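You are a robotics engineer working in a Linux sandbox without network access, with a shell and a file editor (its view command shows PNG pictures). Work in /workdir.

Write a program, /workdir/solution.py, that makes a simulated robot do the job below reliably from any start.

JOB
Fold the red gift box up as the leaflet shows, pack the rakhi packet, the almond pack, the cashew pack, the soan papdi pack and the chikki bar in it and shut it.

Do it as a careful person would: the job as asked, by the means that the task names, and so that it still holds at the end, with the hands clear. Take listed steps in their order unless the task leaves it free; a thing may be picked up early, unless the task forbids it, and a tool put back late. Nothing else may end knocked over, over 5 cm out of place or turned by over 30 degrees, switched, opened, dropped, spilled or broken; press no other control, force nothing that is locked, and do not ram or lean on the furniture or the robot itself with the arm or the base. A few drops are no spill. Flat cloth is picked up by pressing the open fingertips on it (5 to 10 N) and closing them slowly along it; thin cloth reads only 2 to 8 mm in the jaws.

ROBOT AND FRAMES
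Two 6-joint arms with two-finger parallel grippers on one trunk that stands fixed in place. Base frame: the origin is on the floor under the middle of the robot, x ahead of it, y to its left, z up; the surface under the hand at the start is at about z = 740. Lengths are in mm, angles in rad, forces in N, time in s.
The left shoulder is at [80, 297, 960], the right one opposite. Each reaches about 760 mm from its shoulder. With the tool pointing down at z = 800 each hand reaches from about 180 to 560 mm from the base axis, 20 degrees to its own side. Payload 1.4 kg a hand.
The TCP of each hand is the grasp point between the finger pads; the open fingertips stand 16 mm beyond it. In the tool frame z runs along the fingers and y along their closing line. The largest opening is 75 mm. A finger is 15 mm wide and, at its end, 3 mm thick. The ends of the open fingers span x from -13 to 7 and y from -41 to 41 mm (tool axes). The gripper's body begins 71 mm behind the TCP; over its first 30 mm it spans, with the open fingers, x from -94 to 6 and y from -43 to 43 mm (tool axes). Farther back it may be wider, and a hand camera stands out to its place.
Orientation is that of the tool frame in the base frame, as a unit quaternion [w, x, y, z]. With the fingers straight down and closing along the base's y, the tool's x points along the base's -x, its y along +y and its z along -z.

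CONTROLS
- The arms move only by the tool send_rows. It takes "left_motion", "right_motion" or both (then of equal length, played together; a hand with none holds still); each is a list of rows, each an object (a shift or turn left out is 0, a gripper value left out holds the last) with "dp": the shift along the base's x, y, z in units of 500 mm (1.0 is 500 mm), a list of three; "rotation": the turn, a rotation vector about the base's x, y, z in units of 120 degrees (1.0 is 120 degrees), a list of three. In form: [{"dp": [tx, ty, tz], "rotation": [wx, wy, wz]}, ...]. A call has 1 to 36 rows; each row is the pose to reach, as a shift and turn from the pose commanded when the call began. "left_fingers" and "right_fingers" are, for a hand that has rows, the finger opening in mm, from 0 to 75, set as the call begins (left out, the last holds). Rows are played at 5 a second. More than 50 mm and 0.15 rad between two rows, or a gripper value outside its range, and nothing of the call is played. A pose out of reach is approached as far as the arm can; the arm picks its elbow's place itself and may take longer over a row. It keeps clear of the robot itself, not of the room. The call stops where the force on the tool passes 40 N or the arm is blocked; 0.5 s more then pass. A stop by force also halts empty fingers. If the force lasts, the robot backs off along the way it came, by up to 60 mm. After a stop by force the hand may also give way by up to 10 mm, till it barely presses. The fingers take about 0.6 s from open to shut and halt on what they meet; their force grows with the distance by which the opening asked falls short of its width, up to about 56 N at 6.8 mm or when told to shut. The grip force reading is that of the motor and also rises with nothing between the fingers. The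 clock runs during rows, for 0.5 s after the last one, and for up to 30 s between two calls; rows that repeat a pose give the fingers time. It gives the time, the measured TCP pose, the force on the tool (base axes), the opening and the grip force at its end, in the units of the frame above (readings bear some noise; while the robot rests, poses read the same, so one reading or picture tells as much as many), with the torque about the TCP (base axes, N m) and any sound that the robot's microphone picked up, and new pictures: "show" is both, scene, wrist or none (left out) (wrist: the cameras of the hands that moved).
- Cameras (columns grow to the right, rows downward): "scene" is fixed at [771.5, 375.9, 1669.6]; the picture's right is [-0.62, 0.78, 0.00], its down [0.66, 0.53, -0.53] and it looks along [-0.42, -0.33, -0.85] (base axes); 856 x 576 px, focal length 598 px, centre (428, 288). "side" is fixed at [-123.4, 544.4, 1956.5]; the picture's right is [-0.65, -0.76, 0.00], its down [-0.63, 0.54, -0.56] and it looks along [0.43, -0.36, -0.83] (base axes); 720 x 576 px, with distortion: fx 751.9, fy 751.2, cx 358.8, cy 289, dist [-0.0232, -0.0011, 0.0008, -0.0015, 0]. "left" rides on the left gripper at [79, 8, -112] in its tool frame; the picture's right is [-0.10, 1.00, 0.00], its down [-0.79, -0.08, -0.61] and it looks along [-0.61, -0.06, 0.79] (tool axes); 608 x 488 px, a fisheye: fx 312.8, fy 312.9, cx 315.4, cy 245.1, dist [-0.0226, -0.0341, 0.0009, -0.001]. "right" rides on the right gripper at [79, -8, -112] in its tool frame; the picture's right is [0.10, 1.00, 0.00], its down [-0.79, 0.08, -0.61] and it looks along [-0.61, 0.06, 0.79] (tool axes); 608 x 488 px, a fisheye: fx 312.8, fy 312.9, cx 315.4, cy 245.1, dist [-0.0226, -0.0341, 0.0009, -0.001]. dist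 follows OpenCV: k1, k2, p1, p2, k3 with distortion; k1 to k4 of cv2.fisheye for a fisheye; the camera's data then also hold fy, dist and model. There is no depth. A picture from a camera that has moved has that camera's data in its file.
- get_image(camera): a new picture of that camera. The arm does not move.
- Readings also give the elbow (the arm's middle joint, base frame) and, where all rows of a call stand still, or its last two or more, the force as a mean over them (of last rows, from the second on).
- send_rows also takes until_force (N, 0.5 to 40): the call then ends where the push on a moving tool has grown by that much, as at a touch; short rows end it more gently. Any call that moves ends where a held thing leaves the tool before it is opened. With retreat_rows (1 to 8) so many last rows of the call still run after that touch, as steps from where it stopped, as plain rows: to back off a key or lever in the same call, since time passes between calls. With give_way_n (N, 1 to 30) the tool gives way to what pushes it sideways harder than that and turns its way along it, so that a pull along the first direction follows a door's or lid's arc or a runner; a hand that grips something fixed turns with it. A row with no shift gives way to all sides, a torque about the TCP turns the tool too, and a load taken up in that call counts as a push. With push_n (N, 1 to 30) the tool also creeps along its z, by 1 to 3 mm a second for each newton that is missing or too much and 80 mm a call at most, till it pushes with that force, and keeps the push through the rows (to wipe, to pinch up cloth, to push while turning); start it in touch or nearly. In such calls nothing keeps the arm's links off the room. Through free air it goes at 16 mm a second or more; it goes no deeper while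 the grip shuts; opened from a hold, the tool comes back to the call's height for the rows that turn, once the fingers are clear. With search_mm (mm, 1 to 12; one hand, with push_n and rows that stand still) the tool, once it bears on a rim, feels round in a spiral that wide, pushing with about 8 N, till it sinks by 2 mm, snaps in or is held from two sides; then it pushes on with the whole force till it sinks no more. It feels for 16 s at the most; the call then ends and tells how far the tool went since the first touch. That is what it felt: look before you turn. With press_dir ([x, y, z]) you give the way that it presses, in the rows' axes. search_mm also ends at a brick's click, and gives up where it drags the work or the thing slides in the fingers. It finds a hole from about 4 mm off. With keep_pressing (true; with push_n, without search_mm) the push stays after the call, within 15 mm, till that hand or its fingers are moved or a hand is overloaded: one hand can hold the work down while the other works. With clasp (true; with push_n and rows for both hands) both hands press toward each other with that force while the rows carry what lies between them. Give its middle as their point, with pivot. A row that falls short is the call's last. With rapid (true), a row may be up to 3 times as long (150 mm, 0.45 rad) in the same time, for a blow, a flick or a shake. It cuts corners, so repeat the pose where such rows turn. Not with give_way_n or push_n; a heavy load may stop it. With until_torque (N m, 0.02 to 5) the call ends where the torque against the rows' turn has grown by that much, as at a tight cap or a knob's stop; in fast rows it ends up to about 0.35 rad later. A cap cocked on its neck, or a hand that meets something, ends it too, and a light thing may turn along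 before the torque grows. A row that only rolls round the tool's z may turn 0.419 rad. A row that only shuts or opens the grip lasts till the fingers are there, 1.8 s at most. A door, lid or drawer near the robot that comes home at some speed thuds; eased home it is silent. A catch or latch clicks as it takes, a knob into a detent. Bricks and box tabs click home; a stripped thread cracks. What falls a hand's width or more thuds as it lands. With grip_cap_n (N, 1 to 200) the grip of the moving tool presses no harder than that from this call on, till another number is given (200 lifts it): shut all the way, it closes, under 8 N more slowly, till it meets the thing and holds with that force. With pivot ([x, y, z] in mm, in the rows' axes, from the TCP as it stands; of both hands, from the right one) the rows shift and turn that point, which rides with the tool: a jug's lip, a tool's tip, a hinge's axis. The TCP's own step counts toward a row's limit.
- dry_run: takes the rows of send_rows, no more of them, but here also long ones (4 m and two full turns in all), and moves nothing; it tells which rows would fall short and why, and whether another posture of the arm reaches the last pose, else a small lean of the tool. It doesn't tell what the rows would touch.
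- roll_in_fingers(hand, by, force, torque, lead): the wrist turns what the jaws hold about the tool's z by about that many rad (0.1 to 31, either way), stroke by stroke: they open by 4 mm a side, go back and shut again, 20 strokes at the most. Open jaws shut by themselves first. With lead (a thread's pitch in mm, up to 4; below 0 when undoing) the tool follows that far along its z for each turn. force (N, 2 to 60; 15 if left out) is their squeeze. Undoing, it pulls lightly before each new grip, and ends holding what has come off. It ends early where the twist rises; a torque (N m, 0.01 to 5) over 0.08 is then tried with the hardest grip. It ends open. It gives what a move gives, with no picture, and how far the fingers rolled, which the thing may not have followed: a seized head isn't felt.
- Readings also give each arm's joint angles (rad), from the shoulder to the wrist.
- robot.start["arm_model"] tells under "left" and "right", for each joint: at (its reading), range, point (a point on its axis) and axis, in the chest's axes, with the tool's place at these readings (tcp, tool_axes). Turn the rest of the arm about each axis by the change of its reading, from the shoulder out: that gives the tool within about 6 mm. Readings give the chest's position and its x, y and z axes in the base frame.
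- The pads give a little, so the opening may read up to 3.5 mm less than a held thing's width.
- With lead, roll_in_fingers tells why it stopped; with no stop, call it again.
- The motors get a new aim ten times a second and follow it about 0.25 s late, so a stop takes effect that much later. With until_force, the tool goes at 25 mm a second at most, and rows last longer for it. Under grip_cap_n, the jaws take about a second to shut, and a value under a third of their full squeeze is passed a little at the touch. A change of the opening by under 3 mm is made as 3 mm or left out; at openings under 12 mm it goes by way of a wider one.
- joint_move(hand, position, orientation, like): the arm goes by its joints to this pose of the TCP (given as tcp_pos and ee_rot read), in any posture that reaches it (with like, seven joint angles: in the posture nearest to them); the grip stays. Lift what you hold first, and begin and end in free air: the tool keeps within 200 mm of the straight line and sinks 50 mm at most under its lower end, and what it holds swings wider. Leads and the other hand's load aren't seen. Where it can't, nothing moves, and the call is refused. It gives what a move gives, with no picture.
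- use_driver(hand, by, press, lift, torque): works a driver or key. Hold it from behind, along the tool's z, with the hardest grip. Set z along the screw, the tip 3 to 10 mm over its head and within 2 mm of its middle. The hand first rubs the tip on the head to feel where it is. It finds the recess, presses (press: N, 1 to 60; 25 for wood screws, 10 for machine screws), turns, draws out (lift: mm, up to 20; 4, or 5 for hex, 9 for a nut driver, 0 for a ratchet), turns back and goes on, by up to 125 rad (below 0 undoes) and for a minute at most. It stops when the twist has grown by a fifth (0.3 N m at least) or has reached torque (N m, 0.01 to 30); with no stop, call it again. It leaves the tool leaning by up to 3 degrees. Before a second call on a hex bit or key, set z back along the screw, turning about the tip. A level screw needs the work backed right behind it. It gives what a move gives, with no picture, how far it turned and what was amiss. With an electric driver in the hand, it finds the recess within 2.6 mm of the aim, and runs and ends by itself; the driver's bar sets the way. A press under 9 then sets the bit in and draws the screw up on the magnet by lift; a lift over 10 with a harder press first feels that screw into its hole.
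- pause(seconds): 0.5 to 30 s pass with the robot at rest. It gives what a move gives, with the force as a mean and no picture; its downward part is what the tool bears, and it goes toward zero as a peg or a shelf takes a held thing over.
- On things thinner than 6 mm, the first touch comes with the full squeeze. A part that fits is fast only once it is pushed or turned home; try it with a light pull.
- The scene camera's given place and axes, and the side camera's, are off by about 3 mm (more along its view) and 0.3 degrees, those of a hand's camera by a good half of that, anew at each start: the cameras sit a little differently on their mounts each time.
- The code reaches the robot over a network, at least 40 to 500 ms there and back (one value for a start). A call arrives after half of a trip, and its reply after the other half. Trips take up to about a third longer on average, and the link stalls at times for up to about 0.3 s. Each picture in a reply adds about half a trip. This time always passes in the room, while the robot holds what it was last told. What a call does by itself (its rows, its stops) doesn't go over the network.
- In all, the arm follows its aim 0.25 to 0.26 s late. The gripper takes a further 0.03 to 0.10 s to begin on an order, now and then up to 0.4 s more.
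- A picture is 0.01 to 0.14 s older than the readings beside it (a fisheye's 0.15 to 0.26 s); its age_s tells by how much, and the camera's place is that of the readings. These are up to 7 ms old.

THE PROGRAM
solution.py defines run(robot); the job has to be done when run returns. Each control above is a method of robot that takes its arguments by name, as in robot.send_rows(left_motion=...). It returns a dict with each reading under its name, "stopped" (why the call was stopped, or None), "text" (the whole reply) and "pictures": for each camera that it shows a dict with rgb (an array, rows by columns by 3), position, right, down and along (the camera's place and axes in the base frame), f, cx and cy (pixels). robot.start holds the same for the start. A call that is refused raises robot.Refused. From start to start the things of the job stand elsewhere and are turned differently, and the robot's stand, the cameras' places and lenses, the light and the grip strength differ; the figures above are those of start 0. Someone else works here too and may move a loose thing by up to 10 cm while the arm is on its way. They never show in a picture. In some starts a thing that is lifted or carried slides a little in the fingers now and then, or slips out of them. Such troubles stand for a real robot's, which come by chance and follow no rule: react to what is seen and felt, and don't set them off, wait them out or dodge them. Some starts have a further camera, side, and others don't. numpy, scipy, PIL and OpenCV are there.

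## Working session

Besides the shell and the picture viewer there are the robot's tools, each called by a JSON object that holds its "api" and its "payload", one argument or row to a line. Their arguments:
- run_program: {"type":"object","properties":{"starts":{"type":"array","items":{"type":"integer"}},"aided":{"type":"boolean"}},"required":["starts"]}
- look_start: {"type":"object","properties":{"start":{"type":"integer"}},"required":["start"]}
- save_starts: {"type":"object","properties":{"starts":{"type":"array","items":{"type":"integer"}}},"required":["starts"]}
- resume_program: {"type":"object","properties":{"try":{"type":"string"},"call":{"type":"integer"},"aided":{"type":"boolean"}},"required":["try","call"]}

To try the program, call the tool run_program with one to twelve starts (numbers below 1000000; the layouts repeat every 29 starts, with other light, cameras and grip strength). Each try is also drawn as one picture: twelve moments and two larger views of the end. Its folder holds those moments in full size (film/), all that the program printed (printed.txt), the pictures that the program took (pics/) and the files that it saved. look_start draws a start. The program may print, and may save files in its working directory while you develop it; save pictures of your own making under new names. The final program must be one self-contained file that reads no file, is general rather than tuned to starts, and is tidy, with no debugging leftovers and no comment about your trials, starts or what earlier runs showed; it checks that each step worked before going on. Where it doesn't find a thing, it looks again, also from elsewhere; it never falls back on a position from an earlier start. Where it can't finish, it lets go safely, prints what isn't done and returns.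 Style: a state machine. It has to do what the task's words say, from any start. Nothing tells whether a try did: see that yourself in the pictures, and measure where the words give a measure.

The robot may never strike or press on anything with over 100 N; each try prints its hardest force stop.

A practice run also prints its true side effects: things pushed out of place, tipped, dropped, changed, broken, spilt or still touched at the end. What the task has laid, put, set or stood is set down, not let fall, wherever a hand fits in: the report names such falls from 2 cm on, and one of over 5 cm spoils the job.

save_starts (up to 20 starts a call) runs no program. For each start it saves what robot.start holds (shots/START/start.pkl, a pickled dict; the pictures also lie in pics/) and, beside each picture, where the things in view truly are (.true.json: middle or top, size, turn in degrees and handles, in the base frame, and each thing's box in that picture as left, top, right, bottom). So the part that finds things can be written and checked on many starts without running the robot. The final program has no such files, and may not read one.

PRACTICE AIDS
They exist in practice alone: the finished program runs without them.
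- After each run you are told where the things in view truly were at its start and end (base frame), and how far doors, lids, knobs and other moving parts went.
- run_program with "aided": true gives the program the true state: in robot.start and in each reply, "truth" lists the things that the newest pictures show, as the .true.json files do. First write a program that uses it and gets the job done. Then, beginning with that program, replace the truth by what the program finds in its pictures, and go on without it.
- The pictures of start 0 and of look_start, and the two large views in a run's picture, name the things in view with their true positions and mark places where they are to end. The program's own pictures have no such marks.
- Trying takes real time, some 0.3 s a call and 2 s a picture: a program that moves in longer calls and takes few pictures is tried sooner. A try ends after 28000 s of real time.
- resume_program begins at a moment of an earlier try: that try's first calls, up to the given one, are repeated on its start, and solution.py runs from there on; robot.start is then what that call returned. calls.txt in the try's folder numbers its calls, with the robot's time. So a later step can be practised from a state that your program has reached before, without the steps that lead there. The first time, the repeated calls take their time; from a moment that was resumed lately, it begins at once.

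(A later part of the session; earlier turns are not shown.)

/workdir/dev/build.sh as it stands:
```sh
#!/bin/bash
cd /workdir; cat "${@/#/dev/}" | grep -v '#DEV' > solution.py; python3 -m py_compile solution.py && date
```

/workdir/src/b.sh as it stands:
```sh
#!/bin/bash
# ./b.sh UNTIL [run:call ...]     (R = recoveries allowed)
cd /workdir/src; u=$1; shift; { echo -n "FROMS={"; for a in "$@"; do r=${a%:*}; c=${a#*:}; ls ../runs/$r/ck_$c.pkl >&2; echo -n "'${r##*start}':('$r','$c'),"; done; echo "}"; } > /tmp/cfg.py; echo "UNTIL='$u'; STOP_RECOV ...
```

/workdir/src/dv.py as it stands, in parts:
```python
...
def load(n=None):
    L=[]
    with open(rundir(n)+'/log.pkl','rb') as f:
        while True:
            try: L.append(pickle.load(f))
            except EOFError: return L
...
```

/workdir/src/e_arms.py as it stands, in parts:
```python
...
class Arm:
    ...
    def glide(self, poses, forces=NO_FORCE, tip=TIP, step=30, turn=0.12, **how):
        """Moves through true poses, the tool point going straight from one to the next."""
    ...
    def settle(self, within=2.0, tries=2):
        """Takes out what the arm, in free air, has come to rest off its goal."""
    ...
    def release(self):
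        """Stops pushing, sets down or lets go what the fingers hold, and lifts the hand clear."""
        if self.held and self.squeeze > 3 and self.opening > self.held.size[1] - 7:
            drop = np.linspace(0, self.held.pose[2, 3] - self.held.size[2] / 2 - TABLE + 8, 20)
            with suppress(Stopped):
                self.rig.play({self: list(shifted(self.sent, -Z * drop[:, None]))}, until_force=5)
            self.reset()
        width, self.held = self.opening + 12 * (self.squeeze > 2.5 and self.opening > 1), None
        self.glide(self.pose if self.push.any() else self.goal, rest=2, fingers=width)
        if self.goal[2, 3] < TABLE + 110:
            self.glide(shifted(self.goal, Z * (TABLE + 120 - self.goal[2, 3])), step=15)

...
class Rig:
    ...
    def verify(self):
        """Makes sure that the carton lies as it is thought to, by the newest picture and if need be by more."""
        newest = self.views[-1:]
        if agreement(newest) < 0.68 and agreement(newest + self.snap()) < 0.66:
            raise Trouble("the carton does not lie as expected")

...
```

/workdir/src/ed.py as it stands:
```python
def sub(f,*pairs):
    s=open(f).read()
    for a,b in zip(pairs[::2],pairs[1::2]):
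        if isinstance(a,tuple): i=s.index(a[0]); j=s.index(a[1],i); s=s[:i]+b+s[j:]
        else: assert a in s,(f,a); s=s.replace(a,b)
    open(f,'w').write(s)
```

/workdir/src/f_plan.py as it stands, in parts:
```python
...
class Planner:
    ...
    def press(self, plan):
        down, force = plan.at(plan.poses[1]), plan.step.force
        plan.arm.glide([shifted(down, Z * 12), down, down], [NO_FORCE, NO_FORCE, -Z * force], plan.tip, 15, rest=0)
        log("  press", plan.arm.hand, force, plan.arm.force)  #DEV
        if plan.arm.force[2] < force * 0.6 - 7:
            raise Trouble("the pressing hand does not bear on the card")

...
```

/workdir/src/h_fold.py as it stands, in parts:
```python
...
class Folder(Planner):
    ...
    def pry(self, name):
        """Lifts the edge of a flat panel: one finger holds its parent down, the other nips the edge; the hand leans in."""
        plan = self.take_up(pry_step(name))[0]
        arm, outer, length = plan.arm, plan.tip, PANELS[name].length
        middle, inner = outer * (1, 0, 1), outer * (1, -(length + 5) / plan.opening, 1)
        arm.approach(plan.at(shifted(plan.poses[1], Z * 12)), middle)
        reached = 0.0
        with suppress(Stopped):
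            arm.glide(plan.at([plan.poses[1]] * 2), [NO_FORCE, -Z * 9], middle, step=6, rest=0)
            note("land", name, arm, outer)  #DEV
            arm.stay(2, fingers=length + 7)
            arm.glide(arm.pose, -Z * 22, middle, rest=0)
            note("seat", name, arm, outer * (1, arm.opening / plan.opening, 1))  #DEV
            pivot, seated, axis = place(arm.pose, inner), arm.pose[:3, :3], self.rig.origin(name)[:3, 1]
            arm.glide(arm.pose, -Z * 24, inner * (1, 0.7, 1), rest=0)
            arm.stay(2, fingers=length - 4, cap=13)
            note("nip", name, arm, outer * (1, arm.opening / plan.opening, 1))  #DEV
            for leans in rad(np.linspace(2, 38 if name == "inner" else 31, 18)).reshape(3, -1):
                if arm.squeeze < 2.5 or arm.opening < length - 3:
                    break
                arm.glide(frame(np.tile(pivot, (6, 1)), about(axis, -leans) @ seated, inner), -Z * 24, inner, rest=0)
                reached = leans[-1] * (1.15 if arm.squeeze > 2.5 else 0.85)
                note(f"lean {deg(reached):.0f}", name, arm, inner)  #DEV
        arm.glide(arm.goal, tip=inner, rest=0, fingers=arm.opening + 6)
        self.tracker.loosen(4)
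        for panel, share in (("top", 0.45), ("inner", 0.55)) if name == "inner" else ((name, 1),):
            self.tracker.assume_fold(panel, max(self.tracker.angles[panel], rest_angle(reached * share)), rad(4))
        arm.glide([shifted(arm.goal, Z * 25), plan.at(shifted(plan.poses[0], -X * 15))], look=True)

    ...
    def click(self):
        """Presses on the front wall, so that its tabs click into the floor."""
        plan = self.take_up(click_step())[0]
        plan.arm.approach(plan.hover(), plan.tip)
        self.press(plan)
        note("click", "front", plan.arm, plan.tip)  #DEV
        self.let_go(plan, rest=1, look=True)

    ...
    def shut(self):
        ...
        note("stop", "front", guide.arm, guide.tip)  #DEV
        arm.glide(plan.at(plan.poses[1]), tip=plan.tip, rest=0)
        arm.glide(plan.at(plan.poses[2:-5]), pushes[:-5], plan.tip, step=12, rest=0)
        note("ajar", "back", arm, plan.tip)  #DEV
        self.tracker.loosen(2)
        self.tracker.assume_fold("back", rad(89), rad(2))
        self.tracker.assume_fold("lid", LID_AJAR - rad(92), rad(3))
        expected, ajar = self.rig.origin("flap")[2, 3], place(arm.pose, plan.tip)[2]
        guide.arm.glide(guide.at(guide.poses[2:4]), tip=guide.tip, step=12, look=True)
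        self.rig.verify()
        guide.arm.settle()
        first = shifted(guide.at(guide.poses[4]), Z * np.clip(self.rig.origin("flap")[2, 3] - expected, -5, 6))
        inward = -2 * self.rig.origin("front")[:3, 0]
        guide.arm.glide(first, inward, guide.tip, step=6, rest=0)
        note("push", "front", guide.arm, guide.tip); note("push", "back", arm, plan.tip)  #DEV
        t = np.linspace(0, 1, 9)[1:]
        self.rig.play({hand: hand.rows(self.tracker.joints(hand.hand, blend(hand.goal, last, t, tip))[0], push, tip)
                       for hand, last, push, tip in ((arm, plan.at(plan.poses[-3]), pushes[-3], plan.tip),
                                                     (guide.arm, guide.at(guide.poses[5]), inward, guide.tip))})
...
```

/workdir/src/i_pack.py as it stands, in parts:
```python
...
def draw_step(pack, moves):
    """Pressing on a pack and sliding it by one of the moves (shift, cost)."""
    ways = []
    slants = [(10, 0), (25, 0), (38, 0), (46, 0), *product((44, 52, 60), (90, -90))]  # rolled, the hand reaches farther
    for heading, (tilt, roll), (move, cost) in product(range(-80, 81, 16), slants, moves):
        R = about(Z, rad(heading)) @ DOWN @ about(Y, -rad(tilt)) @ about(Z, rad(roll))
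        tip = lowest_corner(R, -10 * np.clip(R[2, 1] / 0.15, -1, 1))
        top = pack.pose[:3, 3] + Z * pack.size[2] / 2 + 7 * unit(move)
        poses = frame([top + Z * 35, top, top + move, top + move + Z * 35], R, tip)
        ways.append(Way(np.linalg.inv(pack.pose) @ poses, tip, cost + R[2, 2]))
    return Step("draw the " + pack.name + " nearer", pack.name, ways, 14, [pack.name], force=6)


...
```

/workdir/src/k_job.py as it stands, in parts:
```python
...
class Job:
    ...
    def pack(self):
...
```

```bash
cd /workdir/src; cat j_see.py; cat dg.sh o.sh build.sh
```

```text
from i_pack import *  #DEV
# ---------------------------------------------------------------- finding things

# Two sets of places to look from: x, y outward, z and the tilt ahead.
LOOKOUTS = (((380, 110, 980, 12), (420, 330, 1010, 28), (320, 300, 950, -10)),
            ((340, 130, 950, -5), (430, 160, 1010, 30), (390, 330, 980, 10)))
# The hue of each pack (degrees, against the table's colour): middle, spread; least and most saturation.
HUES = {"rakhi packet": (80, 12, 0.3, 2), "soan papdi pack": (140, 35, 0.1, 2), "chikki bar": (48, 16, 0.45, 2),
        "almond pack": (22, 20, 0.12, 0.55)}
# The leaflet's board, and spots (along, up) on its red pictures and on the white between them.
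BOARD, BOARD_LEAN = np.array([420.0, 297]), rad(28)
PICTURES = [(a, 222) for a in range(-162, 163, 81)] + [(a, 134) for a in range(-81, 163, 81)]
PICTURES += [(a + b, 45 + c) for a in (-101, 101) for b, c in ((-18, 0), (18, 0), (0, 18), (0, -18))]
BLANKS = [(a, b) for a in range(-162, 163, 81) for b in (183, 275)] + [(a, 45) for a in (-180, -40, 20, 185)]
BLANKS += [(-162, 134), (-140, 90), (140, 95)]


def ground(xs, ys, step, z=TABLE):
    """A level grid of points."""
    return np.stack(np.meshgrid(np.arange(*xs, step), np.arange(*ys, step), [z], indexing="ij"), -1)[:, :, 0]


def lattice(*spans):
    """All combinations of offsets, each from minus its span to plus its span in so many steps."""
    return np.array(list(product(*(np.linspace(-span, span, count) if count > 1 else [0] for span, count in spans))))


def ramp(value, low, high):
    return np.clip((value - low) / (high - low), 0, 1)


def stencil(polygons, heading, step):
    """A square mask of the polygons, turned about its middle."""
    radius = int(max(norm(polygon).max() for polygon in polygons) / step) + 1
    mask = np.zeros((2 * radius + 1,) * 2, "u1")
    for polygon in polygons:
        corners = (polygon @ about(Z, heading)[:2, :2].T)[:, ::-1] / step + radius
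        cv2.fillPoly(mask, [np.round(corners * 16).astype("i4")], 1, shift=4)
    return mask.astype("f4")


def best_matches(evidence, grid, headings, kernel):
    """For each heading the place (x, y, z, heading) where its kernel answers most, and that answer."""
    places, answers = [], []
    for heading in headings:
        answer = cv2.filter2D(evidence.astype("f4"), -1, kernel(heading), borderType=cv2.BORDER_CONSTANT)
        places.append([*grid.reshape(-1, 3)[answer.argmax()], heading])
        answers.append(answer.max())
    return np.array(places), np.array(answers)


def card_evidence(colour):
    """Plus one for red card, minus one for anything else that is not black."""
    return np.where(redness(colour) > 0.3, 1.0, -1.0 * (colour.max(-1) > 55))


def fold_trials(name):
    """Angles to try for a crease: alone, and along with those of the creases that spring back with it."""
    low = -60 if name[:-1] in ("fore", "aft") else 0
    trials = [{name: angle} for angle in rad(np.arange(low, 121, 5))]
    if "side" in name:
        trials += [{name: angle, **dict.fromkeys(family(name)[1:], 0.0)} for angle in rad(np.arange(0, 71, 5))]
    beyond = {"front": ("top", "inner"), "back": ("lid",)}.get(name)
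    for angle, next_angle in product(rad(np.arange(0, 101, 10)), repeat=2) if beyond else ():
        trials.append({name: angle, **dict.fromkeys(beyond, next_angle)})
    return trials


def pack_evidence(name, tones):
    """How much each cell of a map of tones looks like the pack's top."""
    if name in HUES:
        hue, spread, least, most = HUES[name]
        off, saturation = abs(deg(np.arctan2(tones[..., 1], tones[..., 0])) - hue), norm(tones[..., :2])
        return ramp(off, spread + 5, spread - 5) * ramp(saturation, least / 2, least) * ramp(saturation, most + 0.2, most)
    soft = cv2.GaussianBlur(tones, (0, 0), 2)
    print_contrast = cv2.GaussianBlur(abs(tones - soft)[..., 2], (0, 0), 1.5)
    return ramp(print_contrast, 0.025, 0.08) * ramp(norm(soft[..., :2]), 0.25, 0.15) * ramp(soft[..., 2], -0.7, -0.35)


class Finder:
    """Finds the carton, its folds, the packs and the furniture in pictures."""

    def __init__(self, rig):
        self.rig, self.tracker, self.white = rig, rig.tracker, {}

    def look_around(self, lookouts):
        views = []
        for arm, (x, y, z, tilt) in product(self.rig.arms, lookouts):
            arm.travel(frame([x, y * SIDE[arm.hand], z], DOWN @ about(Y, -rad(tilt))), 75, rest=1, look=True)
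            views.append(self.rig.views[-1])
        return views + self.rig.snap()

    def refit(self, views):
        for view in sorted(views, key=lambda view: view.name in HANDS):
            self.rig.see(view)
        return agreement(views)

    def find_carton(self, views):
        """Looks for the carton, folded as it is thought to be, all over the table."""
        grid, before = ground((100, 900), (-700, 700), 6), self.tracker.snapshot()
        evidence = sum(card_evidence(view.colours(grid)) * ~self.rig.hidden(view, grid) for view in views)
        frames = panel_frames(np.eye(4), self.tracker.angles)
        outlines = [place(T, PANELS[name].rim)[:, :2] for name, T in frames.items()]
        headings = rad(np.arange(0, 360, 4))
        places, answers = best_matches(evidence, grid, headings, lambda heading: stencil(outlines, heading, 6))
        fits = [(sum(view.found for view in views), before)] if self.rig.tracking else []
        for _ in range(2):  # the blank's two ends look much alike
            x, y, _, heading = places[answers.argmax()]
            answers[abs(wrap(headings - heading)) < 0.8] = -np.inf
            self.tracker.restore(before)
            self.tracker.assume([0, 1, 2], [x, y, heading], [12, 12, 0.06])
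            self.refit(views)
            fits.append((sum(view.found for view in views), self.tracker.snapshot()))
        log("find_carton", [f[0] for f in fits])  #DEV
        self.tracker.restore(max(fits, key=lambda fit: fit[0])[1])
        self.refit(views)

    def silhouette(self, view):
        """A function that tells how many square mm of red a set of panel frames explains in the view."""
        height, width = view.rgb.shape[:2]
        pixels = ground((1.5, width), (1.5, height), 3)[..., :2].swapaxes(0, 1)
        rays = view.rays(pixels)
        points = view.eye + rays * ((view.eye[2] - TABLE) / np.maximum(-rays[..., 2:], 0.15))
        evidence = card_evidence(view.sample(pixels)) * ~self.rig.hidden(view, points)
        evidence *= (3 * np.minimum(norm(points - view.eye), norm(self.tracker.box[:3, 3] - view.eye) + 200) / view.focal[0]) ** 2

        def explained(frames):
            mask = np.zeros(evidence.shape, "u1")
            for name, T in frames.items():
                corners = view.project(place(T, PANELS[name].rim)) / 3 - 0.5
                cv2.fillPoly(mask, [np.round(corners * 16).astype("i4")], 1, shift=4)
            return evidence[mask > 0].sum()

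        return explained

    def scan_folds(self, views, names):
        """Tries all angles of these creases against the views' silhouettes; returns those that are not as thought."""
        views, changed = [self.silhouette(view) for view in views], {}
        for name in names:
            angles = {**self.tracker.angles, **changed}
            trials = [{name: angles[name]}, *fold_trials(name)]
            gains = np.array([sum(explained(self.tracker.frames(**{**changed, **trial})) for explained in views)
                              for trial in trials])
            off = np.array([max(abs(angle - angles[crease]) for crease, angle in trial.items()) for trial in trials])
            area = sum(4 * PANELS[member].half[:2].prod() for member in family(name))
            gains = (gains - gains[0]) / area - 0.03 * off
            log("  scan", name, round(deg(angles[name])), "->", astr({k: deg(v) for k, v in trials[gains.argmax()].items()}), round(gains.max(), 3))  #DEV
            if gains.max() > 0.12 and off[gains.argmax()] > rad(8):
                changed.update(trials[gains.argmax()])
        return changed

    def check_folds(self, views, names):
        """Corrects those of the creases that stand otherwise than thought; tells whether the views then agree."""
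        changed = self.scan_folds(views, names)
        if changed:
            self.tracker.loosen(2)
            for name, angle in changed.items():
                self.tracker.assume_fold(name, angle, rad(6))
            self.refit(views)
        return agreement(views) > 0.66

    def tones(self, view, points):
        """Colours against the table's, as logarithms: red over green, green over blue, and brightness."""
        c = np.log((view.colours(points) + 8) / (self.white[view.name] + 8))
        return np.stack([c[..., 0] - c[..., 1], c[..., 1] - c[..., 2], c.mean(-1)], -1)

    def learn_white(self, views):
        grid, samples = ground((360, 620), (-380, 600), 12), {}
        for view in views:
            colours = view.colours(grid)[~self.rig.hidden(view, grid)]
            samples.setdefault(view.name, []).extend([*colours[redness(colours) < 0.2], (130, 130, 120)])
        self.white = {name: np.median(rows, 0).astype("f4") for name, rows in samples.items()}

    def table_border(self, views, grid):
        """The row of the grid at which the table's colour ends all along, and how clearly it does."""
        profile = np.zeros(len(grid) - 2)
        for view in views:
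            tones = self.tones(view, grid) * (3, 3, 1)
            tones[self.rig.hidden(view, grid) | (tones[..., 0] > 0.5)] = np.nan
            steps = np.ma.masked_invalid(tones[2:] - tones[:-2])
            step = norm(np.ma.median(steps, 1).filled(0)) * ramp(steps[..., 0].count(1), 8, 30)
            profile += ramp(step, 0.06, 0.4)
        return grid[profile.argmax() + 1, 0], profile.max() - np.median(profile)

    def find_table(self, views):
        """Finds the table's near edge, and the wall at its right end."""
        edge, clearness = self.table_border(views, ground((120, 420), (-400, 600), 4))
        log("table", edge[0], round(clearness, 2))  #DEV
        self.rig.table_edge = edge[0] if clearness > 1.5 else SHELF[0][0, 3] + SHELF[1][0]  # else it is under the shelf
        foot, clearness = self.table_border(views, ground((self.rig.table_edge, 720), (-760, -380), 4).swapaxes(0, 1))
        log("wall", foot[1], round(clearness, 2))  #DEV
        if clearness > 0.6:
            self.rig.furniture["wall"] = frame([500, foot[1] - 192, 1000]), np.array([700, 200, 700])

    def find_leaflet(self, views):
        spots = np.array([(up * np.sin(BOARD_LEAN), a, up * np.cos(BOARD_LEAN)) for a, up in PICTURES + BLANKS])
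        weights = np.r_[np.ones(len(PICTURES)), -np.ones(len(BLANKS))] / len(PICTURES)
        best = np.array([780, 0, TABLE, 0])
        for offsets in (lattice((260, 27), (500, 46), (0, 1), (0.8, 11)), lattice((20, 9), (20, 9), (0, 1), (0.16, 9))):
            points = place(level_poses(best + offsets)[:, None], spots)
            answers = sum((ramp(redness(view.colours(points)), 0.08, 0.2) * view.shows(view.project(points))) @ weights
                          for view in views)
            answers *= box_gap((best + offsets)[:, None, :3], 0, panel_boxes(self.tracker.frames(), NAMES)) > 20
            best = best + offsets[answers.argmax()]
        log("leaflet", best[:2], deg(best[3]), round(answers.max(), 2))  #DEV
        if answers.max() > 0.9:
            middle = frame(np.zeros(3), about(Y, BOARD_LEAN), (-20, 0, -BOARD[1] / 2))
            self.rig.furniture["leaflet"] = level_poses(best) @ middle, np.array([26, *(BOARD / 2 + 6)])

    def fit_pack(self, pack, views, turn=0.2):
        """Fits the pack's edges to the views near where it is thought to be; returns its pose and their sharpness."""
        spots, normals, frames = *pack.edges(), self.tracker.frames()
        best = np.append(pack.pose[:3, 3], heading_of(pack.pose))
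        points, sights = place(pack.pose, spots), []
        for view in views:
            shown = ~self.rig.hidden(view, points, [pack.name])
            shown &= (spots[:, 2] > 0) | ((normals @ local(pack.pose, view.eye)) > norm(pack.size))
            shown &= card_depth(frames, view.eye, unit(points - view.eye)) > norm(points - view.eye) - 12
            if shown[spots[:, 2] > 0].mean() > 0.55:
                sights.append((view, shown, norm(best[:3] - view.eye) / view.focal[0]))
        if not sights:
            return pack.pose, 0.0
        for reach, count, heights, turn in ((16, 9, 1, turn), (4, 7, 5, 0.08), (1.5, 5, 5, 0.025)):
            places = best + lattice((reach, count), (reach, count), (reach, heights), (turn, max(int(turn / 0.08), 5)))
            poses, total, weight = level_poses(places)[:, None], 0, 0
            for view, shown, pixel in sights:
                across = normals[shown] * max(reach / 5, 0.8 * pixel)
                inside, outside = (np.log(view.colours(place(poses, spots[shown] + s * across)) + 8) for s in (-1, 1))
                contrast = norm(inside - outside)
                total, weight = total + (contrast / (contrast + 0.25)).sum(1) / pixel, weight + shown.sum() / pixel
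            sharpness = total / weight - 0.001 * (places[:, 2] - pack.pose[2, 3]) ** 2
            best = places[sharpness.argmax()]
        return level_poses(best), sharpness.max()

    def find_packs(self, views, names):
        """Looks for these packs all over the table; those that are not found are no longer known."""
        known = {name: self.rig.packs.pop(name, None) or Pack(name, None) for name in names}
        grid = ground((self.rig.table_edge - 30, 900), (-650, 750), 3, TABLE + 19)
        sights = [(self.tones(view, grid), ~self.rig.hidden(view, grid)) for view in views]
        for name in sorted(names, key=lambda name: [*HUES, name].index(name)):
            evidence = sum(pack_evidence(name, tones) * shown for tones, shown in sights)
            evidence /= np.maximum(sum(shown for _, shown in sights), min(len(views), 2))
            evidence *= box_gap(grid[..., None, :], 0, self.rig.solids(NAMES)) > 6
            corners = np.array([(-1, -1), (1, -1), (1, 1), (-1, 1)]) * SIZES[name][:2] / 2

            def kernel(heading):
                outer = stencil([corners + 12 * np.sign(corners)], heading, 3)
                inner = cv2.erode(outer, cv2.getStructuringElement(cv2.MORPH_ELLIPSE, (9, 9)), borderValue=0)
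                return inner / inner.sum() - 0.6 * (outer - inner) / (outer - inner).sum()

            places, answers = best_matches(evidence, grid, rad(np.arange(0, 180, 12)), kernel)
            pack = known[name]
            pack.seat, pack.pose = None, level_poses(places[answers.argmax()] - (0, 0, pack.size[2] / 2, 0))
            pack.pose, sharpness = self.fit_pack(pack, views, np.pi / 2)
            pack.dev = answers.max(), sharpness  #DEV
            log("find_pack", name, pack.pose[:3, 3], round(answers.max(), 2), round(sharpness, 2))  #DEV
            if answers.max() > 0.2 and sharpness > 0.36:
                self.rig.packs[name] = pack

    def confirm(self, pack, views):
        """Finds the pack where it is thought to be, or else anywhere; tells whether it was found."""
        for least, more in ((0.5, list), (0.44, self.rig.snap)):
            views = views + more()
            pose, sharpness = self.fit_pack(pack, views)
            log("  confirm", pack.name, pose[:3, 3] - pack.pose[:3, 3], round(sharpness, 2))  #DEV
            if sharpness > least:
                pack.pose = pose
                return True
        self.find_packs(views, [pack.name])
        return pack.name in self.rig.packs

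    def check_packs(self, views):
        """Looks again for the loose packs whose places the views show empty."""
        loose = [pack for pack in self.rig.packs.values() if pack.seat is None]
        gone = [pack.name for pack in loose if 0 < self.fit_pack(pack, views)[1] < 0.33]
        if gone:
            log("gone", gone)  #DEV
            self.find_packs(views, gone)


#!/bin/bash
cd /workdir/src; date; n=${1:-$(ls ../runs | tail -1 | cut -c1-3)}; for d in ../runs/${n}_*; do python3 digest.py $d/out.txt ${d##*start} ${2:-900}; done
#!/bin/bash
d=$(ls -d /workdir/runs/* | grep "${1:-.}" | tail -1); echo $d; date; grep -v '   settle' $d/out.txt | cut -c1-${W:-200}
#!/bin/bash
# dev build: ./build.sh x1.py
cd /workdir/src; cat [a-k]_*.py x_dev.py "$@" | grep -v '^from [a-z]_[a-z]* import' > /workdir/solution.py; python3 -m py_compile /workdir/solution.py && date
```

```bash
cd /workdir/runs; awk '$1>=381 && $1<=400' 059_start38/out.txt | cut -c1-200 | head -40; echo ----; awk '$1>=8 && $1<=22' 059_start42/out.txt | cut -c1-220 | head -30
```

```text
381 see left 81/91  [-1.5 -4. ] -0.2 
381   confirm almond pack [-1.3  0.8  0.8] 0.66
381 PLACED almond pack [440.2  67.6 753.5] off [-1.3  0.8  0.8] seat [-39.7 -25.8  13.5] err [-1.8 -3.4  0.5] -0 tilt 0
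381 CK PACK [400.  42.] 180 front=87 top=90 inner=90 back=18 flap=79 side+=89 fore+=89 aft+=89 wing+=94 side-=88 fore-=90 aft-=85 wing-=95
381 t=746 DRAW THE CASHEW PACK NEARER  left score -4.92 at [-348. -361.   36.] z [0.83, 0.24, -0.5] x [0.3, -1.0, -0.0] 
382 see left 0/0  [-1.5 -4. ] -0.2 
382   confirm cashew pack [0.  0.8 2. ] 0.45
383 see scene 155/162  [-1.6 -3.8] -0.3 
384 see side 89/96  [-1.6 -3.9] -0.3 
384   confirm cashew pack [1.3 1.3 1.2] 0.47
384   seen [ 7.6  2.2 48. ] aim [ 8.5  2.7 43.7] w 13.8 g 0.1 F [0. 1. 1.] tr 11 0.02  [402.0, 46.0, 741.0] 180.0 err [-1.3 -1.7  1. ] -0 tilt 0
385    settle left [-0.4  0.2  1.1] [-0.  -0.3  0.7 -0.7  0.2  0. ]
386 STOP stopped in row 6 (left hand): the arm was blocked (hand on something outside); the commanded pose is now the measured one []
386   trail [[105.19, 0.27]]
386 TROUBLE stopped in row 6 (left hand): the arm was blocked (hand on something outside); the commanded pose is now the measured one
386 CK PACK [400.  42.] 180 front=87 top=89 inner=90 back=18 flap=79 side+=89 fore+=89 aft+=89 wing+=94 side-=88 fore-=90 aft-=85 wing-=95
390 resync left [-3.9 -1.  -8.2]
391 see left 131/139  [-4.2 -4.8] -0.0 
392 see left 85/95  [-2.8 -4. ] 0.0 
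393 see left 87/97  [-2.6 -4.2] -0.0 
394 resync right [ 0.1 -0.1  0.1]
395 see right 126/139  [-2.5 -4.3] -0.1 
396 see right 107/112  [-2.3 -4.4] -0.1 
397 see right 126/129  [-2.4 -4.3] -0.1 
398 see scene 154/162  [-2.2 -4. ] -0.2 
399 see side 84/92  [-2.2 -4. ] -0.2 
399 find_pack soan papdi pack [639.3 396.5 749.8] 0.4 0.35
399 find_pack chikki bar [ 651.7 -324.2  747.2] 0.68 0.54
399 find_pack cashew pack [765.6 408.  749. ] 0.5 0.46
399 CK PACK [400.  42.] 180 front=87 top=89 inner=90 back=19 lid=-2 flap=79 side+=89 fore+=90 aft+=88 wing+=93 side-=88 fore-=90 aft-=83 wing-=95
400 see left 118/125  [-2.1 -4. ] -0.2 
----
8 find_carton [2734, 1382]
8 leaflet [805.   28.3] 9.167324722093166 7.94
8 table 340.0 9.36
8 wall -496.0 3.84
8 find_pack rakhi packet [400.6 331.3 749.2] 0.77 0.52
8 find_pack soan papdi pack [699.8 302.1 749.8] 0.53 0.59
8 find_pack chikki bar [ 584.3 -303.   748.5] 0.72 0.55
8 find_pack almond pack [652.  406.3 749.8] 0.36 0.57
8 find_pack cashew pack [540. 349. 749.] 0.54 0.55
8 CK SIDES [525.  46.] 148 
8 t=15 PICK UP THE CHIKKI BAR  right score 1.50 at [-234.  267.   20.] z [0.05, -0.17, -0.98] x [0.3, -0.9, 0.2] 
8 t=15 SET DOWN THE CHIKKI BAR  right score 1.45 at [-148.  422.   20.] z [-0.17, 0.0, -0.98] x [-1.0, 0.0, 0.2] 
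9 see right 110/128  [ 0.5 -8.5] -0.7 
9   confirm chikki bar [ 1.9 -0.8  3.5] 0.56
9   seen [ 2.1  0.4 30. ] aim [ 1.9  3.3 30.6] w 64.0 g 0.1 F [-0. -0.  0.] tr 3 0.02  [525.0, 55.0, 741.0] 149.0 err [ 0.2 -9.8  4. ] -0 tilt 0
10    settle right [ 0.1  0.5 -1.8] [-0.  -0.1  0.6 -0.6  0.2 -0.2]
12   grip [ 2.6  1.4 -8.6] aim [ 1.6  0.  -5. ] w 39.7 g 14.0 F [1. 4. 0.] tr 3 0.00  [525.0, 55.0, 741.0] 149.0 err [ 3.2 -8.8  3. ] -0 tilt 0
13 TROUBLE the chikki bar is not in the fingers
13 CK SIDES [526.  47.] 148 
14 HEARD stopped in row 2 (right hand): the held thing left the tool; the commanded pose is now the measured one
14 STOP stopped in row 2 (right hand): the held thing left the tool; the commanded pose is now the measured one []
14   trail [[1.07, 0.01]]
14 TROUBLE stopped in row 2 (right hand): the held thing left the tool; the commanded pose is now the measured one
14 CK SIDES [526.  47.] 148 
18 resync left [0. 0. 0.]
19 see left 235/252  [-0.8 -8.4] -0.5 
20 see left 179/181  [ 0.2 -8.1] -0.5 
21 see left 202/206  [ 0.9 -7.4] -0.5 
22 resync right [-1.6  0.6 -6.8]
```

```bash
cd /workdir/src; cat dv.py | head -50; cat > /tmp/q.py <<'E'
from dv import *
L=load('59_42')
for d in L:
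    if 11<=d['n']<=16: print(d['n'],d['kw'],d['right_gripper_width'],d['right_finger_force'],d['right_tcp_pos'],d['stopped'],[ (t['name'],t['centre'],t.get('tilt')) for t in d['truth']['things'] if 'chikki' in t['name']] if isinstance(d['truth'],dict) else [(t['name'],t['centre'],t.get('tilt')) for t in d['truth'] if 'chikki' in t['name']])
print([d for d in L if d['n']==13][0]['text'][:900])
E
./pp /tmp/q.py
```

```text
# offline helpers
import sys,glob,pickle,time; sys.path.insert(0,'/workdir/src')
from d_track import *
from PIL import Image
np.set_printoptions(precision=1,suppress=True,linewidth=220)
def rundir(n):
    if '_' in str(n): a,b=n.split('_'); return f'/workdir/runs/{int(a):03d}_start{b}'
    return sorted(glob.glob(f'/workdir/runs/{int(n):03d}_*'))[0] if n is not None else sorted(glob.glob('/workdir/runs/*'))[-1]
def load(n=None):
    L=[]
    with open(rundir(n)+'/log.pkl','rb') as f:
        while True:
            try: L.append(pickle.load(f))
            except EOFError: return L
def pic(d,c):
    p=dict(d['pictures'][c])
    if p['rgb'].ndim<3: p['rgb']=cv2.imdecode(p['rgb'],1)
    return p
def sheet(ims,cols=3,scale=1,path='/tmp/a.png',gain=1):
    h=max(i.shape[0] for i in ims); w=max(i.shape[1] for i in ims)
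    ims=[np.pad(i,((0,h-i.shape[0]),(0,w-i.shape[1]),(0,0))) for i in ims]; ims+=[ims[0]*0]*(-len(ims)%cols)
    g=np.vstack([np.hstack(ims[i:i+cols]) for i in range(0,len(ims),cols)])
    g=np.clip(g*float(gain),0,255).astype('u1')
    Image.fromarray(cv2.resize(g,None,fx=scale,fy=scale,interpolation=cv2.INTER_AREA)).save(path)
def label(im,t): im=np.ascontiguousarray(im); cv2.putText(im,str(t),(5,22),0,.7,(255,255,0),2); return im
TN={'front':'front wall','top':'wall top','inner':'inner wall','back':'back wall','lid':'lid','flap':'lid flap'}
for s,w in(('+','right'),('-','left')): TN.update({'side'+s:w+' side','fore'+s:w+' front ear','aft'+s:w+' back ear','wing'+s:w+' lid wing'})
def truth(r): return {x['name'].replace('red gift box ',''):x for x in (r['truth']['things'] if isinstance(r['truth'],dict) else r['truth'])}
def tang(r): t=truth(r); return {k:t[v]['now'] for k,v in TN.items() if v in t and 'now' in t[v]}
def overlay(view,tr=None,scale=1):
    im=cv2.resize(view.rgb,None,fx=scale,fy=scale,interpolation=cv2.INTER_CUBIC)
    if hasattr(view,'fit'):
        panel,px,n,off,found=view.fit
        for p,m,o,f in zip(px,n,off,found): cv2.circle(im,tuple(np.round((p*scale-.5)*16).astype(int)),20,(0,255,0) if f and abs(o)<1.5 else (255,255,0) if f else (0,120,255),-1,cv2.LINE_AA,4)
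    return im
import json
def shot(n):
    s=pickle.load(open(f'/workdir/shots/{n}/start.pkl','rb')); T={}
    for f in glob.glob(f'/workdir/shots/{n}/pics/*.true.json'): T.update({t['name']:t for t in json.load(open(f))['things']})
    return s,T
def ortho(view,x0=100,x1=900,y0=-750,y1=650,res=2,z=740):
    X_,Y_=np.meshgrid(np.arange(x1,x0,-res),np.arange(y1,y0,-res),indexing='ij'); px=view.project(np.stack([X_,Y_,0*X_+z],-1).astype(float))
    return (view.sample(px)*view.shows(px,1)[...,None]).astype('u1')
11 {} 64.0 0.1 [584.6, -294.6, 764.5] None [('chikki bar', [586.0, -294.0, 748.0], 0)]
12 {'right_fingers': 0.0, 'grip_cap_n': 15} 39.7 14.0 [582.0, -294.6, 758.5] None [('chikki bar', [583.0, -295.0, 749.0], 0)]
13 {} 40.1 0.8 [582.5, -295.0, 794.8] None [('chikki bar', [583.0, -295.0, 776.0], 1)]
14 {'left_fingers': 75.0, 'grip_cap_n': 200} 5.2 0.1 [586.1, -295.6, 805.5] stopped in row 2 (right hand): the held thing left the tool; the commanded pose is now the measured one [('chikki bar', [581.0, -294.0, 748.0], 0)]
15 {'left_fingers': 75.0, 'grip_cap_n': 200} 0.0 20.0 [584.8, -295.2, 800.2] None [('chikki bar', [581.0, -294.0, 748.0], 0)]
16 {'right_fingers': 0.0, 'grip_cap_n': 200} 0.0 20.6 [584.8, -295.2, 800.3] None [('chikki bar', [581.0, -294.0, 748.0], 0)]
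time_s: 43.5
left_tcp_pos: [319.3, 299.6, 949.2]
left_ee_rot: [-0.088, -0.001, 0.996, 0.0]
left_contact_force: [-0.2, 0.6, 0.3]
left_ft_torque: [-0.04, 0.0, -0.02]
left_gripper_width: 75.0
left_finger_force: 0.2
left_joint angles: [0.002, 0.288, 0.0, 1.663, 1.367, 1.571, 0.003]
left_elbow: [154.9, 300.0, 1212.9]
right_tcp_pos: [582.5, -295.0, 794.8]
right_ee_rot: [0.043, 0.792, -0.606, 0.062]
right_contact_force: [0.0, -0.2, -1.6]
right_ft_torque: [-0.01, -0.02, -0.03]
right_gripper_width: 40.1
right_finger_force: 0.8
right_joint angles: [0.14, 1.129, 0.0, 0.867, 1.121, 1.719, -1.696]
right_elbow: [316.0, -264.0, 1073.1]
right joints allow a turn about the tool's z of: [0.524, -0.349]
chest position: [-0.0, -0.1, 959.8]
chest axes: [[1.0, 0.0, 0.0], [0.0, 1.0, 0.0], [0.0, 0.0, 1.0]]
```

```bash
cd /workdir/runs; grep -H "drawn\|DRAW" 05[5-9]*/out.txt | cut -c1-190 | head -20; echo; grep -H "gone\|not where\|not in the fing" 0[45]*/out.txt | cut -c1-150 | head -20; echo; grep -h "held fit" 05[5-9]*/out.txt | awk -F'true' '{print $2}' | tr -d '[]' | awk '{d=sqrt($1*$1+$2*$2+$3*$3); if (d>7||$4>3) print}' | head -20; grep -h "held fit" 05[5-9]*/out.txt | wc -l
```

```text
056_start30/out.txt:333 t=820 DRAW THE CASHEW PACK NEARER  left score -1.56 at [-317. -178.   38.] z [0.67, -0.19, -0.72] x [-0.3, -1.0, -0.0] 
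056_start30/out.txt:339   drawn [131.3  -3.1   4.2] aim [127.   -3.5  10. ] w 13.4 g 0.0 F [-4.  0.  5.] tr 68 0.21  [395.0, 25.0, 741.0] -177.0 err [107.2  35.1   0.5] -0 tilt 0
056_start30/out.txt:410 END WITHDRAW t 980.6 {'find the box': 1, 'look': 1, 'move the rakhi packet aside': 1, 'move the soan papdi pack aside': 1, 'slide the carton within reach': 0, 'pry up
056_start31/out.txt:8 t=14 DRAW THE CHIKKI BAR NEARER  right score 1.47 at [-309.  362.   34.] z [0.17, 0.0, -0.98] x [-1.0, 0.0, -0.2] 
056_start31/out.txt:12   drawn [-71.7 122.5   3. ] aim [-62.4 110.6   8.5] w 13.8 g 0.1 F [ 2. -2.  5.] tr 23 0.08  [480.0, 141.0, 741.0] 149.0 err [124.6 -48.    1.8] -1 tilt 0
056_start31/out.txt:381 t=748 DRAW THE SOAN PAPDI PACK NEARER  left score 0.02 at [-309. -299.   35.] z [0.67, -0.19, -0.72] x [-0.3, -1.0, -0.0] 
056_start31/out.txt:386   drawn [129.2  44.1   4.8] aim [120.9  39.   10. ] w 13.3 g 0.1 F [-2. -2.  5.] tr 55 0.18  [384.0, 29.0, 741.0] -177.0 err [125.5   7.8   0. ] -1 tilt 0
056_start31/out.txt:456 END WITHDRAW t 881.7 {'find the box': 1, 'look': 2, 'move the chikki bar aside': 2, 'move the almond pack aside': 1, 'slide the carton within reach': 0, 'pry up the i
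056_start38/out.txt:22 t=49 DRAW THE CHIKKI BAR NEARER  right score 0.07 at [-127.  423.   33.] z [0.59, -0.17, -0.79] x [-0.8, 0.2, -0.6] 
056_start38/out.txt:28   drawn [ 20.1 130.2   4.7] aim [ 18.6 125.6   8.5] w 13.7 g 0.0 F [-1. -3.  7.] tr 63 0.20  [505.0, 154.0, 741.0] -175.0 err [109.9  37.8  -0.2] 0 tilt 0
056_start40/out.txt:410 t=946 DRAW THE RAKHI PACKET NEARER  left score -0.63 at [-318. -229.   35.] z [0.69, 0.0, -0.72] x [-0.0, 1.0, -0.0] 
056_start40/out.txt:416   drawn [-50.1 117.6   3. ] aim [-49.6 116.9   8.5] w 13.9 g 0.0 F [ 1. -4.  6.] tr 72 0.22  [384.0, 19.0, 741.0] -178.0 err [ 86.4 -67.2   0. ] 4 tilt 1
056_start43/out.txt:438 END WITHDRAW t 852.5 {'find the box': 1, 'look': 1, 'move the chikki bar aside': 1, 'move the almond pack aside': 1, 'move the cashew pack aside': 1, 'move the soan p
056_start49/out.txt:477 END WITHDRAW t 909.1 {'find the box': 1, 'look': 1, 'move the chikki bar aside': 1, 'move the cashew pack aside': 1, 'move the almond pack aside': 1, 'move the soan p
058_start36/out.txt:486 END WITHDRAW t 1118.2 {'find the box': 1, 'look': 1, 'move the soan papdi pack aside': 1, 'move the cashew pack aside': 1, 'move the chikki bar aside': 2, 'slide the 
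059_start32/out.txt:428 END WITHDRAW t 824.8 {'find the box': 1, 'look': 1, 'move the chikki bar aside': 1, 'slide the carton within reach': 0, 'pry up the inner': 1, 'pry up the wing+': 1, 
059_start35/out.txt:415 END WITHDRAW t 860.8 {'find the box': 1, 'look': 1, 'move the rakhi packet aside': 1, 'slide the carton within reach': 0, 'pry up the inner': 1, 'pry up the wing+': 1
059_start38/out.txt:22 t=47 DRAW THE CHIKKI BAR NEARER  right score 0.07 at [-127.  423.   33.] z [0.59, -0.17, -0.79] x [-0.8, 0.2, -0.6] 
059_start38/out.txt:28   drawn [ 20.8 130.7   4.1] aim [ 18.6 125.6   8.5] w 13.7 g 0.0 F [-1. -4.  6.] tr 62 0.20  [505.0, 153.0, 741.0] -175.0 err [109.4  39.3   0.5] 1 tilt 0
059_start38/out.txt:381 t=746 DRAW THE CASHEW PACK NEARER  left score -4.92 at [-348. -361.   36.] z [0.83, 0.24, -0.5] x [0.3, -1.0, -0.0] 

059_start42/out.txt:13 TROUBLE the chikki bar is not in the fingers

 -6.9  8.1  2.1 0
 -5.7  7.3 -2.4 0
 -6.3  7.2  0.4 0
 -6.3  7.6  0.3 0
 -8.2  3.6 -1.8 1
  1.2  3.3 -5.4 4
 -1.2  6.8  3.8 1
 -0.2  5.5 -4.6 0
 -2.5  8.   4.7 0
  0.6 10.9  2.  1
 -5.6  7.2  3.  0
 -5.9  8.1 -3.1 1
 -3.5  6.2 -2.8 0
 -1.4  6.9 -3.9 0
  5.3 -1.7 -5.6 0
100
```

```bash
cd /workdir/runs; awk '$1>=116 && $1<=128' 059_start44/out.txt | cut -c1-230 | head -24; cat ../src/a_kin.py | head -120
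```

```text
116 see right 158/169  [2.4 1.6] -0.3 
116 CK SIDES [417.  25.] 179 top=3 inner=6 side+=10 wing+=12
116 t=268 FOLD THE SIDE+  right score 1.29 at [131.  61.  23.] z [0.16, 0.5, -0.85] x [0.1, -0.9, -0.5] | left score 0.83 at [ -7. -65.  19.] z [-0.24, -0.4, -0.88] x [-0.5, -0.8, 0.5] gap 39
118 see left 126/136  [2.2 1.3] -0.3 
119   press left 24 [-3.1  0.9 28. ]
120 see right 159/167  [1.9 1.2] -0.3 
120    settle right [-0.3 -0.2 -0.7] [ 0.1  0.2 -0.2  0.3 -0.1 -0. ]
121 STOP stopped in row 4 (right hand): the force on the tool passed its limit at 40 N (the readings are from after the stop); the commanded pose is now the measured one []
121   trail [[37.83, 0.12]]
121 TROUBLE stopped in row 4 (right hand): the force on the tool passed its limit at 40 N (the readings are from after the stop); the commanded pose is now the measured one
121 CK SIDES [417.  24.] 179 top=2 inner=7 side+=10 wing+=13
126 resync left [ 4.8  2.8 -6.4]
127 see left 227/237  [-0.9  1. ] -0.6 
128 see left 139/141  [0.2 1.4] -0.5 
"""Folds the gift box up from its flat blank, packs the five gifts in it and shuts it."""
import heapq
from collections import Counter
from contextlib import suppress
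from enum import Enum, auto
from itertools import product

import cv2
import numpy as np
from scipy.spatial.distance import cdist
from scipy.spatial.transform import Rotation

# ---------------------------------------------------------------- geometry

X, Y, Z = np.eye(3)
rad, deg = np.radians, np.degrees
TABLE = 740.0
CROSS = np.array([np.cross(np.eye(3), axis).ravel() for axis in np.eye(3)])


def norm(v):
    return np.linalg.norm(v, axis=-1)


def unit(v):
    return v / (norm(v)[..., None] + 1e-12)


def wrap(a):
    return (a + np.pi) % (2 * np.pi) - np.pi


def skew(v):
    return (v @ CROSS).reshape(*np.shape(v), 3)


def spin(v):
    """Rotation matrices of rotation vectors."""
    a = norm(v)[..., None, None] + 1e-12
    k = skew(v) / a
    return np.eye(3) + np.sin(a) * k + (1 - np.cos(a)) * k @ k


def about(axis, a):
    return spin(np.asarray(a, float)[..., None] * axis)


def rotvec(R):
    return Rotation.from_matrix(R).as_rotvec()


def flip(R):
    return np.swapaxes(R, -1, -2)


def apply(R, v):
    return (R @ np.asarray(v, float)[..., None])[..., 0]


def frame(p, R=np.eye(3), point=np.zeros(3)):
    """The poses (4 x 4) with axes R that bring their own point to p."""
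    p = np.asarray(p, float) - apply(R, point)
    T = np.zeros((*p.shape[:-1], 4, 4))
    T[..., :3, :3], T[..., :3, 3], T[..., 3, 3] = R, p, 1
    return T


def place(T, point):
    return apply(T[..., :3, :3], point) + T[..., :3, 3]


def local(T, p):
    return apply(flip(T[..., :3, :3]), p - T[..., :3, 3])


def shifted(T, by):
    return frame(T[..., :3, 3] + by, T[..., :3, :3])


def blend(A, B, t, point):
    """Poses between A and B along which the given tool point goes straight."""
    a, b = place(A, point), place(B, point)
    turn = rotvec(B[:3, :3] @ A[:3, :3].T)
    return frame(a + t[:, None] * (b - a), spin(t[:, None] * turn) @ A[:3, :3], point)


def apart(A, B):
    return norm(A[:3, 3] - B[:3, 3]), norm(rotvec(B[:3, :3] @ A[:3, :3].T))


def level_poses(places):
    """The poses for rows of x, y, z and heading."""
    return frame(places[..., :3], about(Z, places[..., 3]))


def heading_of(T):
    return np.arctan2(T[1, 0], T[0, 0])


def box_gap(centres, radii, boxes):
    """The least gap between each set of balls and the boxes (pose, half size)."""
    gap = np.full(centres.shape[:-2], np.inf)
    for T, half in boxes:
        outside = np.maximum(abs((centres - T[:3, 3]) @ T[:3, :3]) - half, 0)
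        gap = np.minimum(gap, (norm(outside) - radii).min(-1))
    return gap


# ---------------------------------------------------------------- the arms' build

HANDS = ("left", "right")
SIDE = {"left": 1, "right": -1}
DOWN = np.diag([-1.0, 1, -1])
FLANGE = np.array([[0.0, 0, 1], [0, 1, 0], [-1, 0, 0]])
WRIST = np.array([44.0, 0, 166.3])
TIP = np.array([1.0, 0, 16])
UPPER, FORE = 264.0, np.array([245.0, 0, 60])
LOW = np.array([-2.5, -1.536, -1.536, -1.536, -1.536, -2.059])
HIGH = np.array([2.5, 2.059, 1.483, 1.536, 1.536, 2.059])
STIFFNESS = np.array([80, 80, 80, 10.5, 10.5, 10.5]) * 900  # N mm a rad
```

```bash
cd /workdir/src; sed -n 120,200p a_kin.py; cat > /tmp/q.py <<'E'
from dv import *
for run,ns in (('59_44',range(119,123)),):
  L=load(run)
  for d in L:
    if d['n'] in ns: print(d['n'],d['time_s'],d['right_gripper_width'],d['right_tcp_pos'],d['right_contact_force'],d['right_ft_torque'],d['right_joint angles'],d['right_elbow'],d['left_contact_force'])
E
./pp /tmp/q.py; grep -n "40 N" ../runs/05[5-9]*/out.txt | grep STOP | cut -c1-110
```

```text
STIFFNESS = np.array([80, 80, 80, 10.5, 10.5, 10.5]) * 900  # N mm a rad
FRICTION_LAG = np.array([3, 10.5, 5, 4.3, 5, 4.6]) / 1000  # rad


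def shoulder(hand):
    return np.array([60.0, 300 * SIDE[hand], 960])


def chain(hand, q):
    """The tool's pose, and a point on and the direction of each joint's axis."""
    R = about(Z, q[..., 0])
    start = shoulder(hand) + 20 * R[..., 0]
    axes = [R[..., 2]] + [R[..., 1]] * 3
    R = R @ about(Y, q[..., 1])
    elbow = start + UPPER * R[..., 2]
    R = R @ about(Y, q[..., 2])
    knuckle = elbow + R @ FORE
    R = R @ about(Y, q[..., 3])
    wrist = knuckle + 74 * R[..., 0]
    axes.append(R[..., 2])
    R = R @ about(Z, q[..., 4])
    axes.append(R[..., 0])
    R = R @ about(X, q[..., 5]) @ FLANGE
    points = [shoulder(hand) + 0 * start, start, elbow, knuckle, wrist, wrist]
    return frame(wrist + R @ WRIST, R), np.stack(points, -2), np.stack(axes, -2)


def solve_joints(hand, T):
    """Joint angles for tool poses, and how far (about rad) they stay from every limit."""
    w = place(T, -WRIST) - shoulder(hand)
    heading = np.arctan2(w[..., 1], w[..., 0])
    M = about(Z, -heading) @ T[..., :3, :3] @ FLANGE.T
    pitch = np.arctan2(-M[..., 2, 0], M[..., 0, 0])
    r = norm(w[..., :2]) - 20 - 74 * np.cos(pitch)
    z = w[..., 2] + 74 * np.sin(pitch)
    fore, span = norm(FORE), np.hypot(r, z)
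    bend = np.arccos(np.clip((span**2 - UPPER**2 - fore**2) / (2 * UPPER * fore), -1, 1))
    lift = np.arctan2(r, z) - np.arctan2(fore * np.sin(bend), UPPER + fore * np.cos(bend))
    elbow = bend - np.arctan2(FORE[0], FORE[2])
    q = np.stack([heading, lift, elbow, pitch - lift - elbow, np.arcsin(np.clip(M[..., 1, 0], -1, 1)),
                  np.arctan2(-M[..., 1, 2], M[..., 1, 1])], -1)
    return q, np.minimum(np.minimum(q - LOW, HIGH - q).min(-1), (UPPER + fore - 8 - span) / 100)


def read_joints(hand, reply):
    q, s = reply[hand + "_joint angles"], SIDE[hand]
    return np.array([-s * q[0], q[1], q[3] - np.pi / 2, q[4], s * (q[5] - np.pi / 2), -s * q[6]])


def read_pose(hand, reply):
    R = Rotation.from_quat(np.roll(reply[hand + "_ee_rot"], -1)).as_matrix()
    return frame(reply[hand + "_tcp_pos"], R)


# Balls (x, z, radius in the tool frame) that fill a finger, the fingertip first.
FINGER = np.array([(0.5, 12, 4), (1, 0, 5), (-13, 2, 4), (0, -14, 6), (-14, -12, 6), (-27, -12, 5), (-1, -31, 8),
                   (-21, -29, 8), (-42, -28, 7), (-4, -52, 11), (-31, -50, 11), (-59, -42, 9), (-80, -56, 12)], float)
PALM = [(x, y, -91, 21) for x in (-74, -44, -14) for y in (-23, 0, 23)]
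PALM += [(-44, 0, -128, 40), (-44, 0, -166, 40), (15, 0, -128, 14), (45, 0, -128, 14)]
TIP_BALLS = 6


def balls(hand, q, opening, burden=()):
    """Centres and radii of balls that fill the arm and its burden; the first TIP_BALLS are the ends of the fingers."""
    T, points, axes = chain(hand, q)
    own = [(x, s * (opening / 2 + 0.7 * r), z, r) for x, z, r in FINGER for s in (1, -1)]
    own = np.array(own + PALM + [(79, 8 * SIDE[hand], -114, 23)] + list(burden))
    centres = [place(T[..., None, :, :], own[:, :3]), points[..., 4:5, :] + axes[..., 4:5, :] * [[30], [56]]]
    radii = [own[:, 3], [36, 34]]
    for joint, count, radius in ((4, 2, 40), (3, 5, 46), (2, 4, 50)):
        a, b = points[..., joint, None, :], points[..., joint - 1, None, :]
        centres.append(a + (b - a) * np.linspace(0, 1, count + 1)[1:, None])
        radii.append([radius] * count)
    return np.concatenate(centres, -2), np.concatenate(radii)


119 278.7 75.0 [286.9, -21.6, 823.6] [0.5, 1.8, 0.4] [-0.01, 0.04, -0.03] [0.869, 0.209, 0.0, 2.34, 0.047, 1.356, -0.735] [107.9, -243.0, 1218.0] [-3.1, 0.9, 28.0]
120 280.2 75.0 [282.5, -21.0, 786.8] [-0.3, -0.4, 1.5] [-0.04, -0.02, -0.02] [0.88, 0.325, 0.0, 2.396, -0.124, 1.36, -0.726] [126.1, -220.0, 1210.0] [-2.1, 1.3, 28.9]
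121 282.2 75.0 [281.9, -26.1, 769.3] [-0.5, -0.1, 0.7] [-0.02, -0.03, 0.0] [0.869, 0.382, 0.0, 2.407, -0.169, 1.351, -0.738] [135.9, -210.1, 1205.1] [2.2, -0.4, -0.6]
122 283.7 75.0 [281.9, -26.1, 769.3] [0.4, -0.9, 0.7] [0.0, 0.02, 0.0] [0.869, 0.382, 0.0, 2.407, -0.169, 1.351, -0.738] [135.9, -210.1, 1205.1] [1.0, -1.3, 1.2]
../runs/056_start33/out.txt:142:129 STOP stopped in row 4 (left hand): the force on the tool passed its limit 
../runs/056_start40/out.txt:168:147 STOP stopped in row 5 (right hand): the force on the tool passed its limit
../runs/059_start44/out.txt:143:121 STOP stopped in row 4 (right hand): the force on the tool passed its limit
```

```bash
cd /workdir/src; cat > /tmp/e.py <<'E'
from ed import sub
sub('i_pack.py','''            self.press(plan)
            move =''','''            with suppress(Stopped):  # near its full reach, the arm gives way so far that it counts as blocked
                self.press(plan)
            move =''','[pack.name], force=6)','[pack.name], force=4.5)')
sub('h_fold.py','''step=12, look=True)
        self.rig.verify()
        guide.arm.settle()''','''step=12, look=True)
        guide.arm.settle()''')
sub('e_arms.py','''        self.glide(self.pose if self.push.any() else self.goal, rest=2, fingers=width)
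''','''        with suppress(Stopped):
            self.glide(self.pose if self.push.any() else self.goal, rest=2, fingers=width)
''')
E
./pp /tmp/e.py; R=3 ./b.sh END 059_start38:381
```

```text
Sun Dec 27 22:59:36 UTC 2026../runs/059_start38/ck_381.pkl
```

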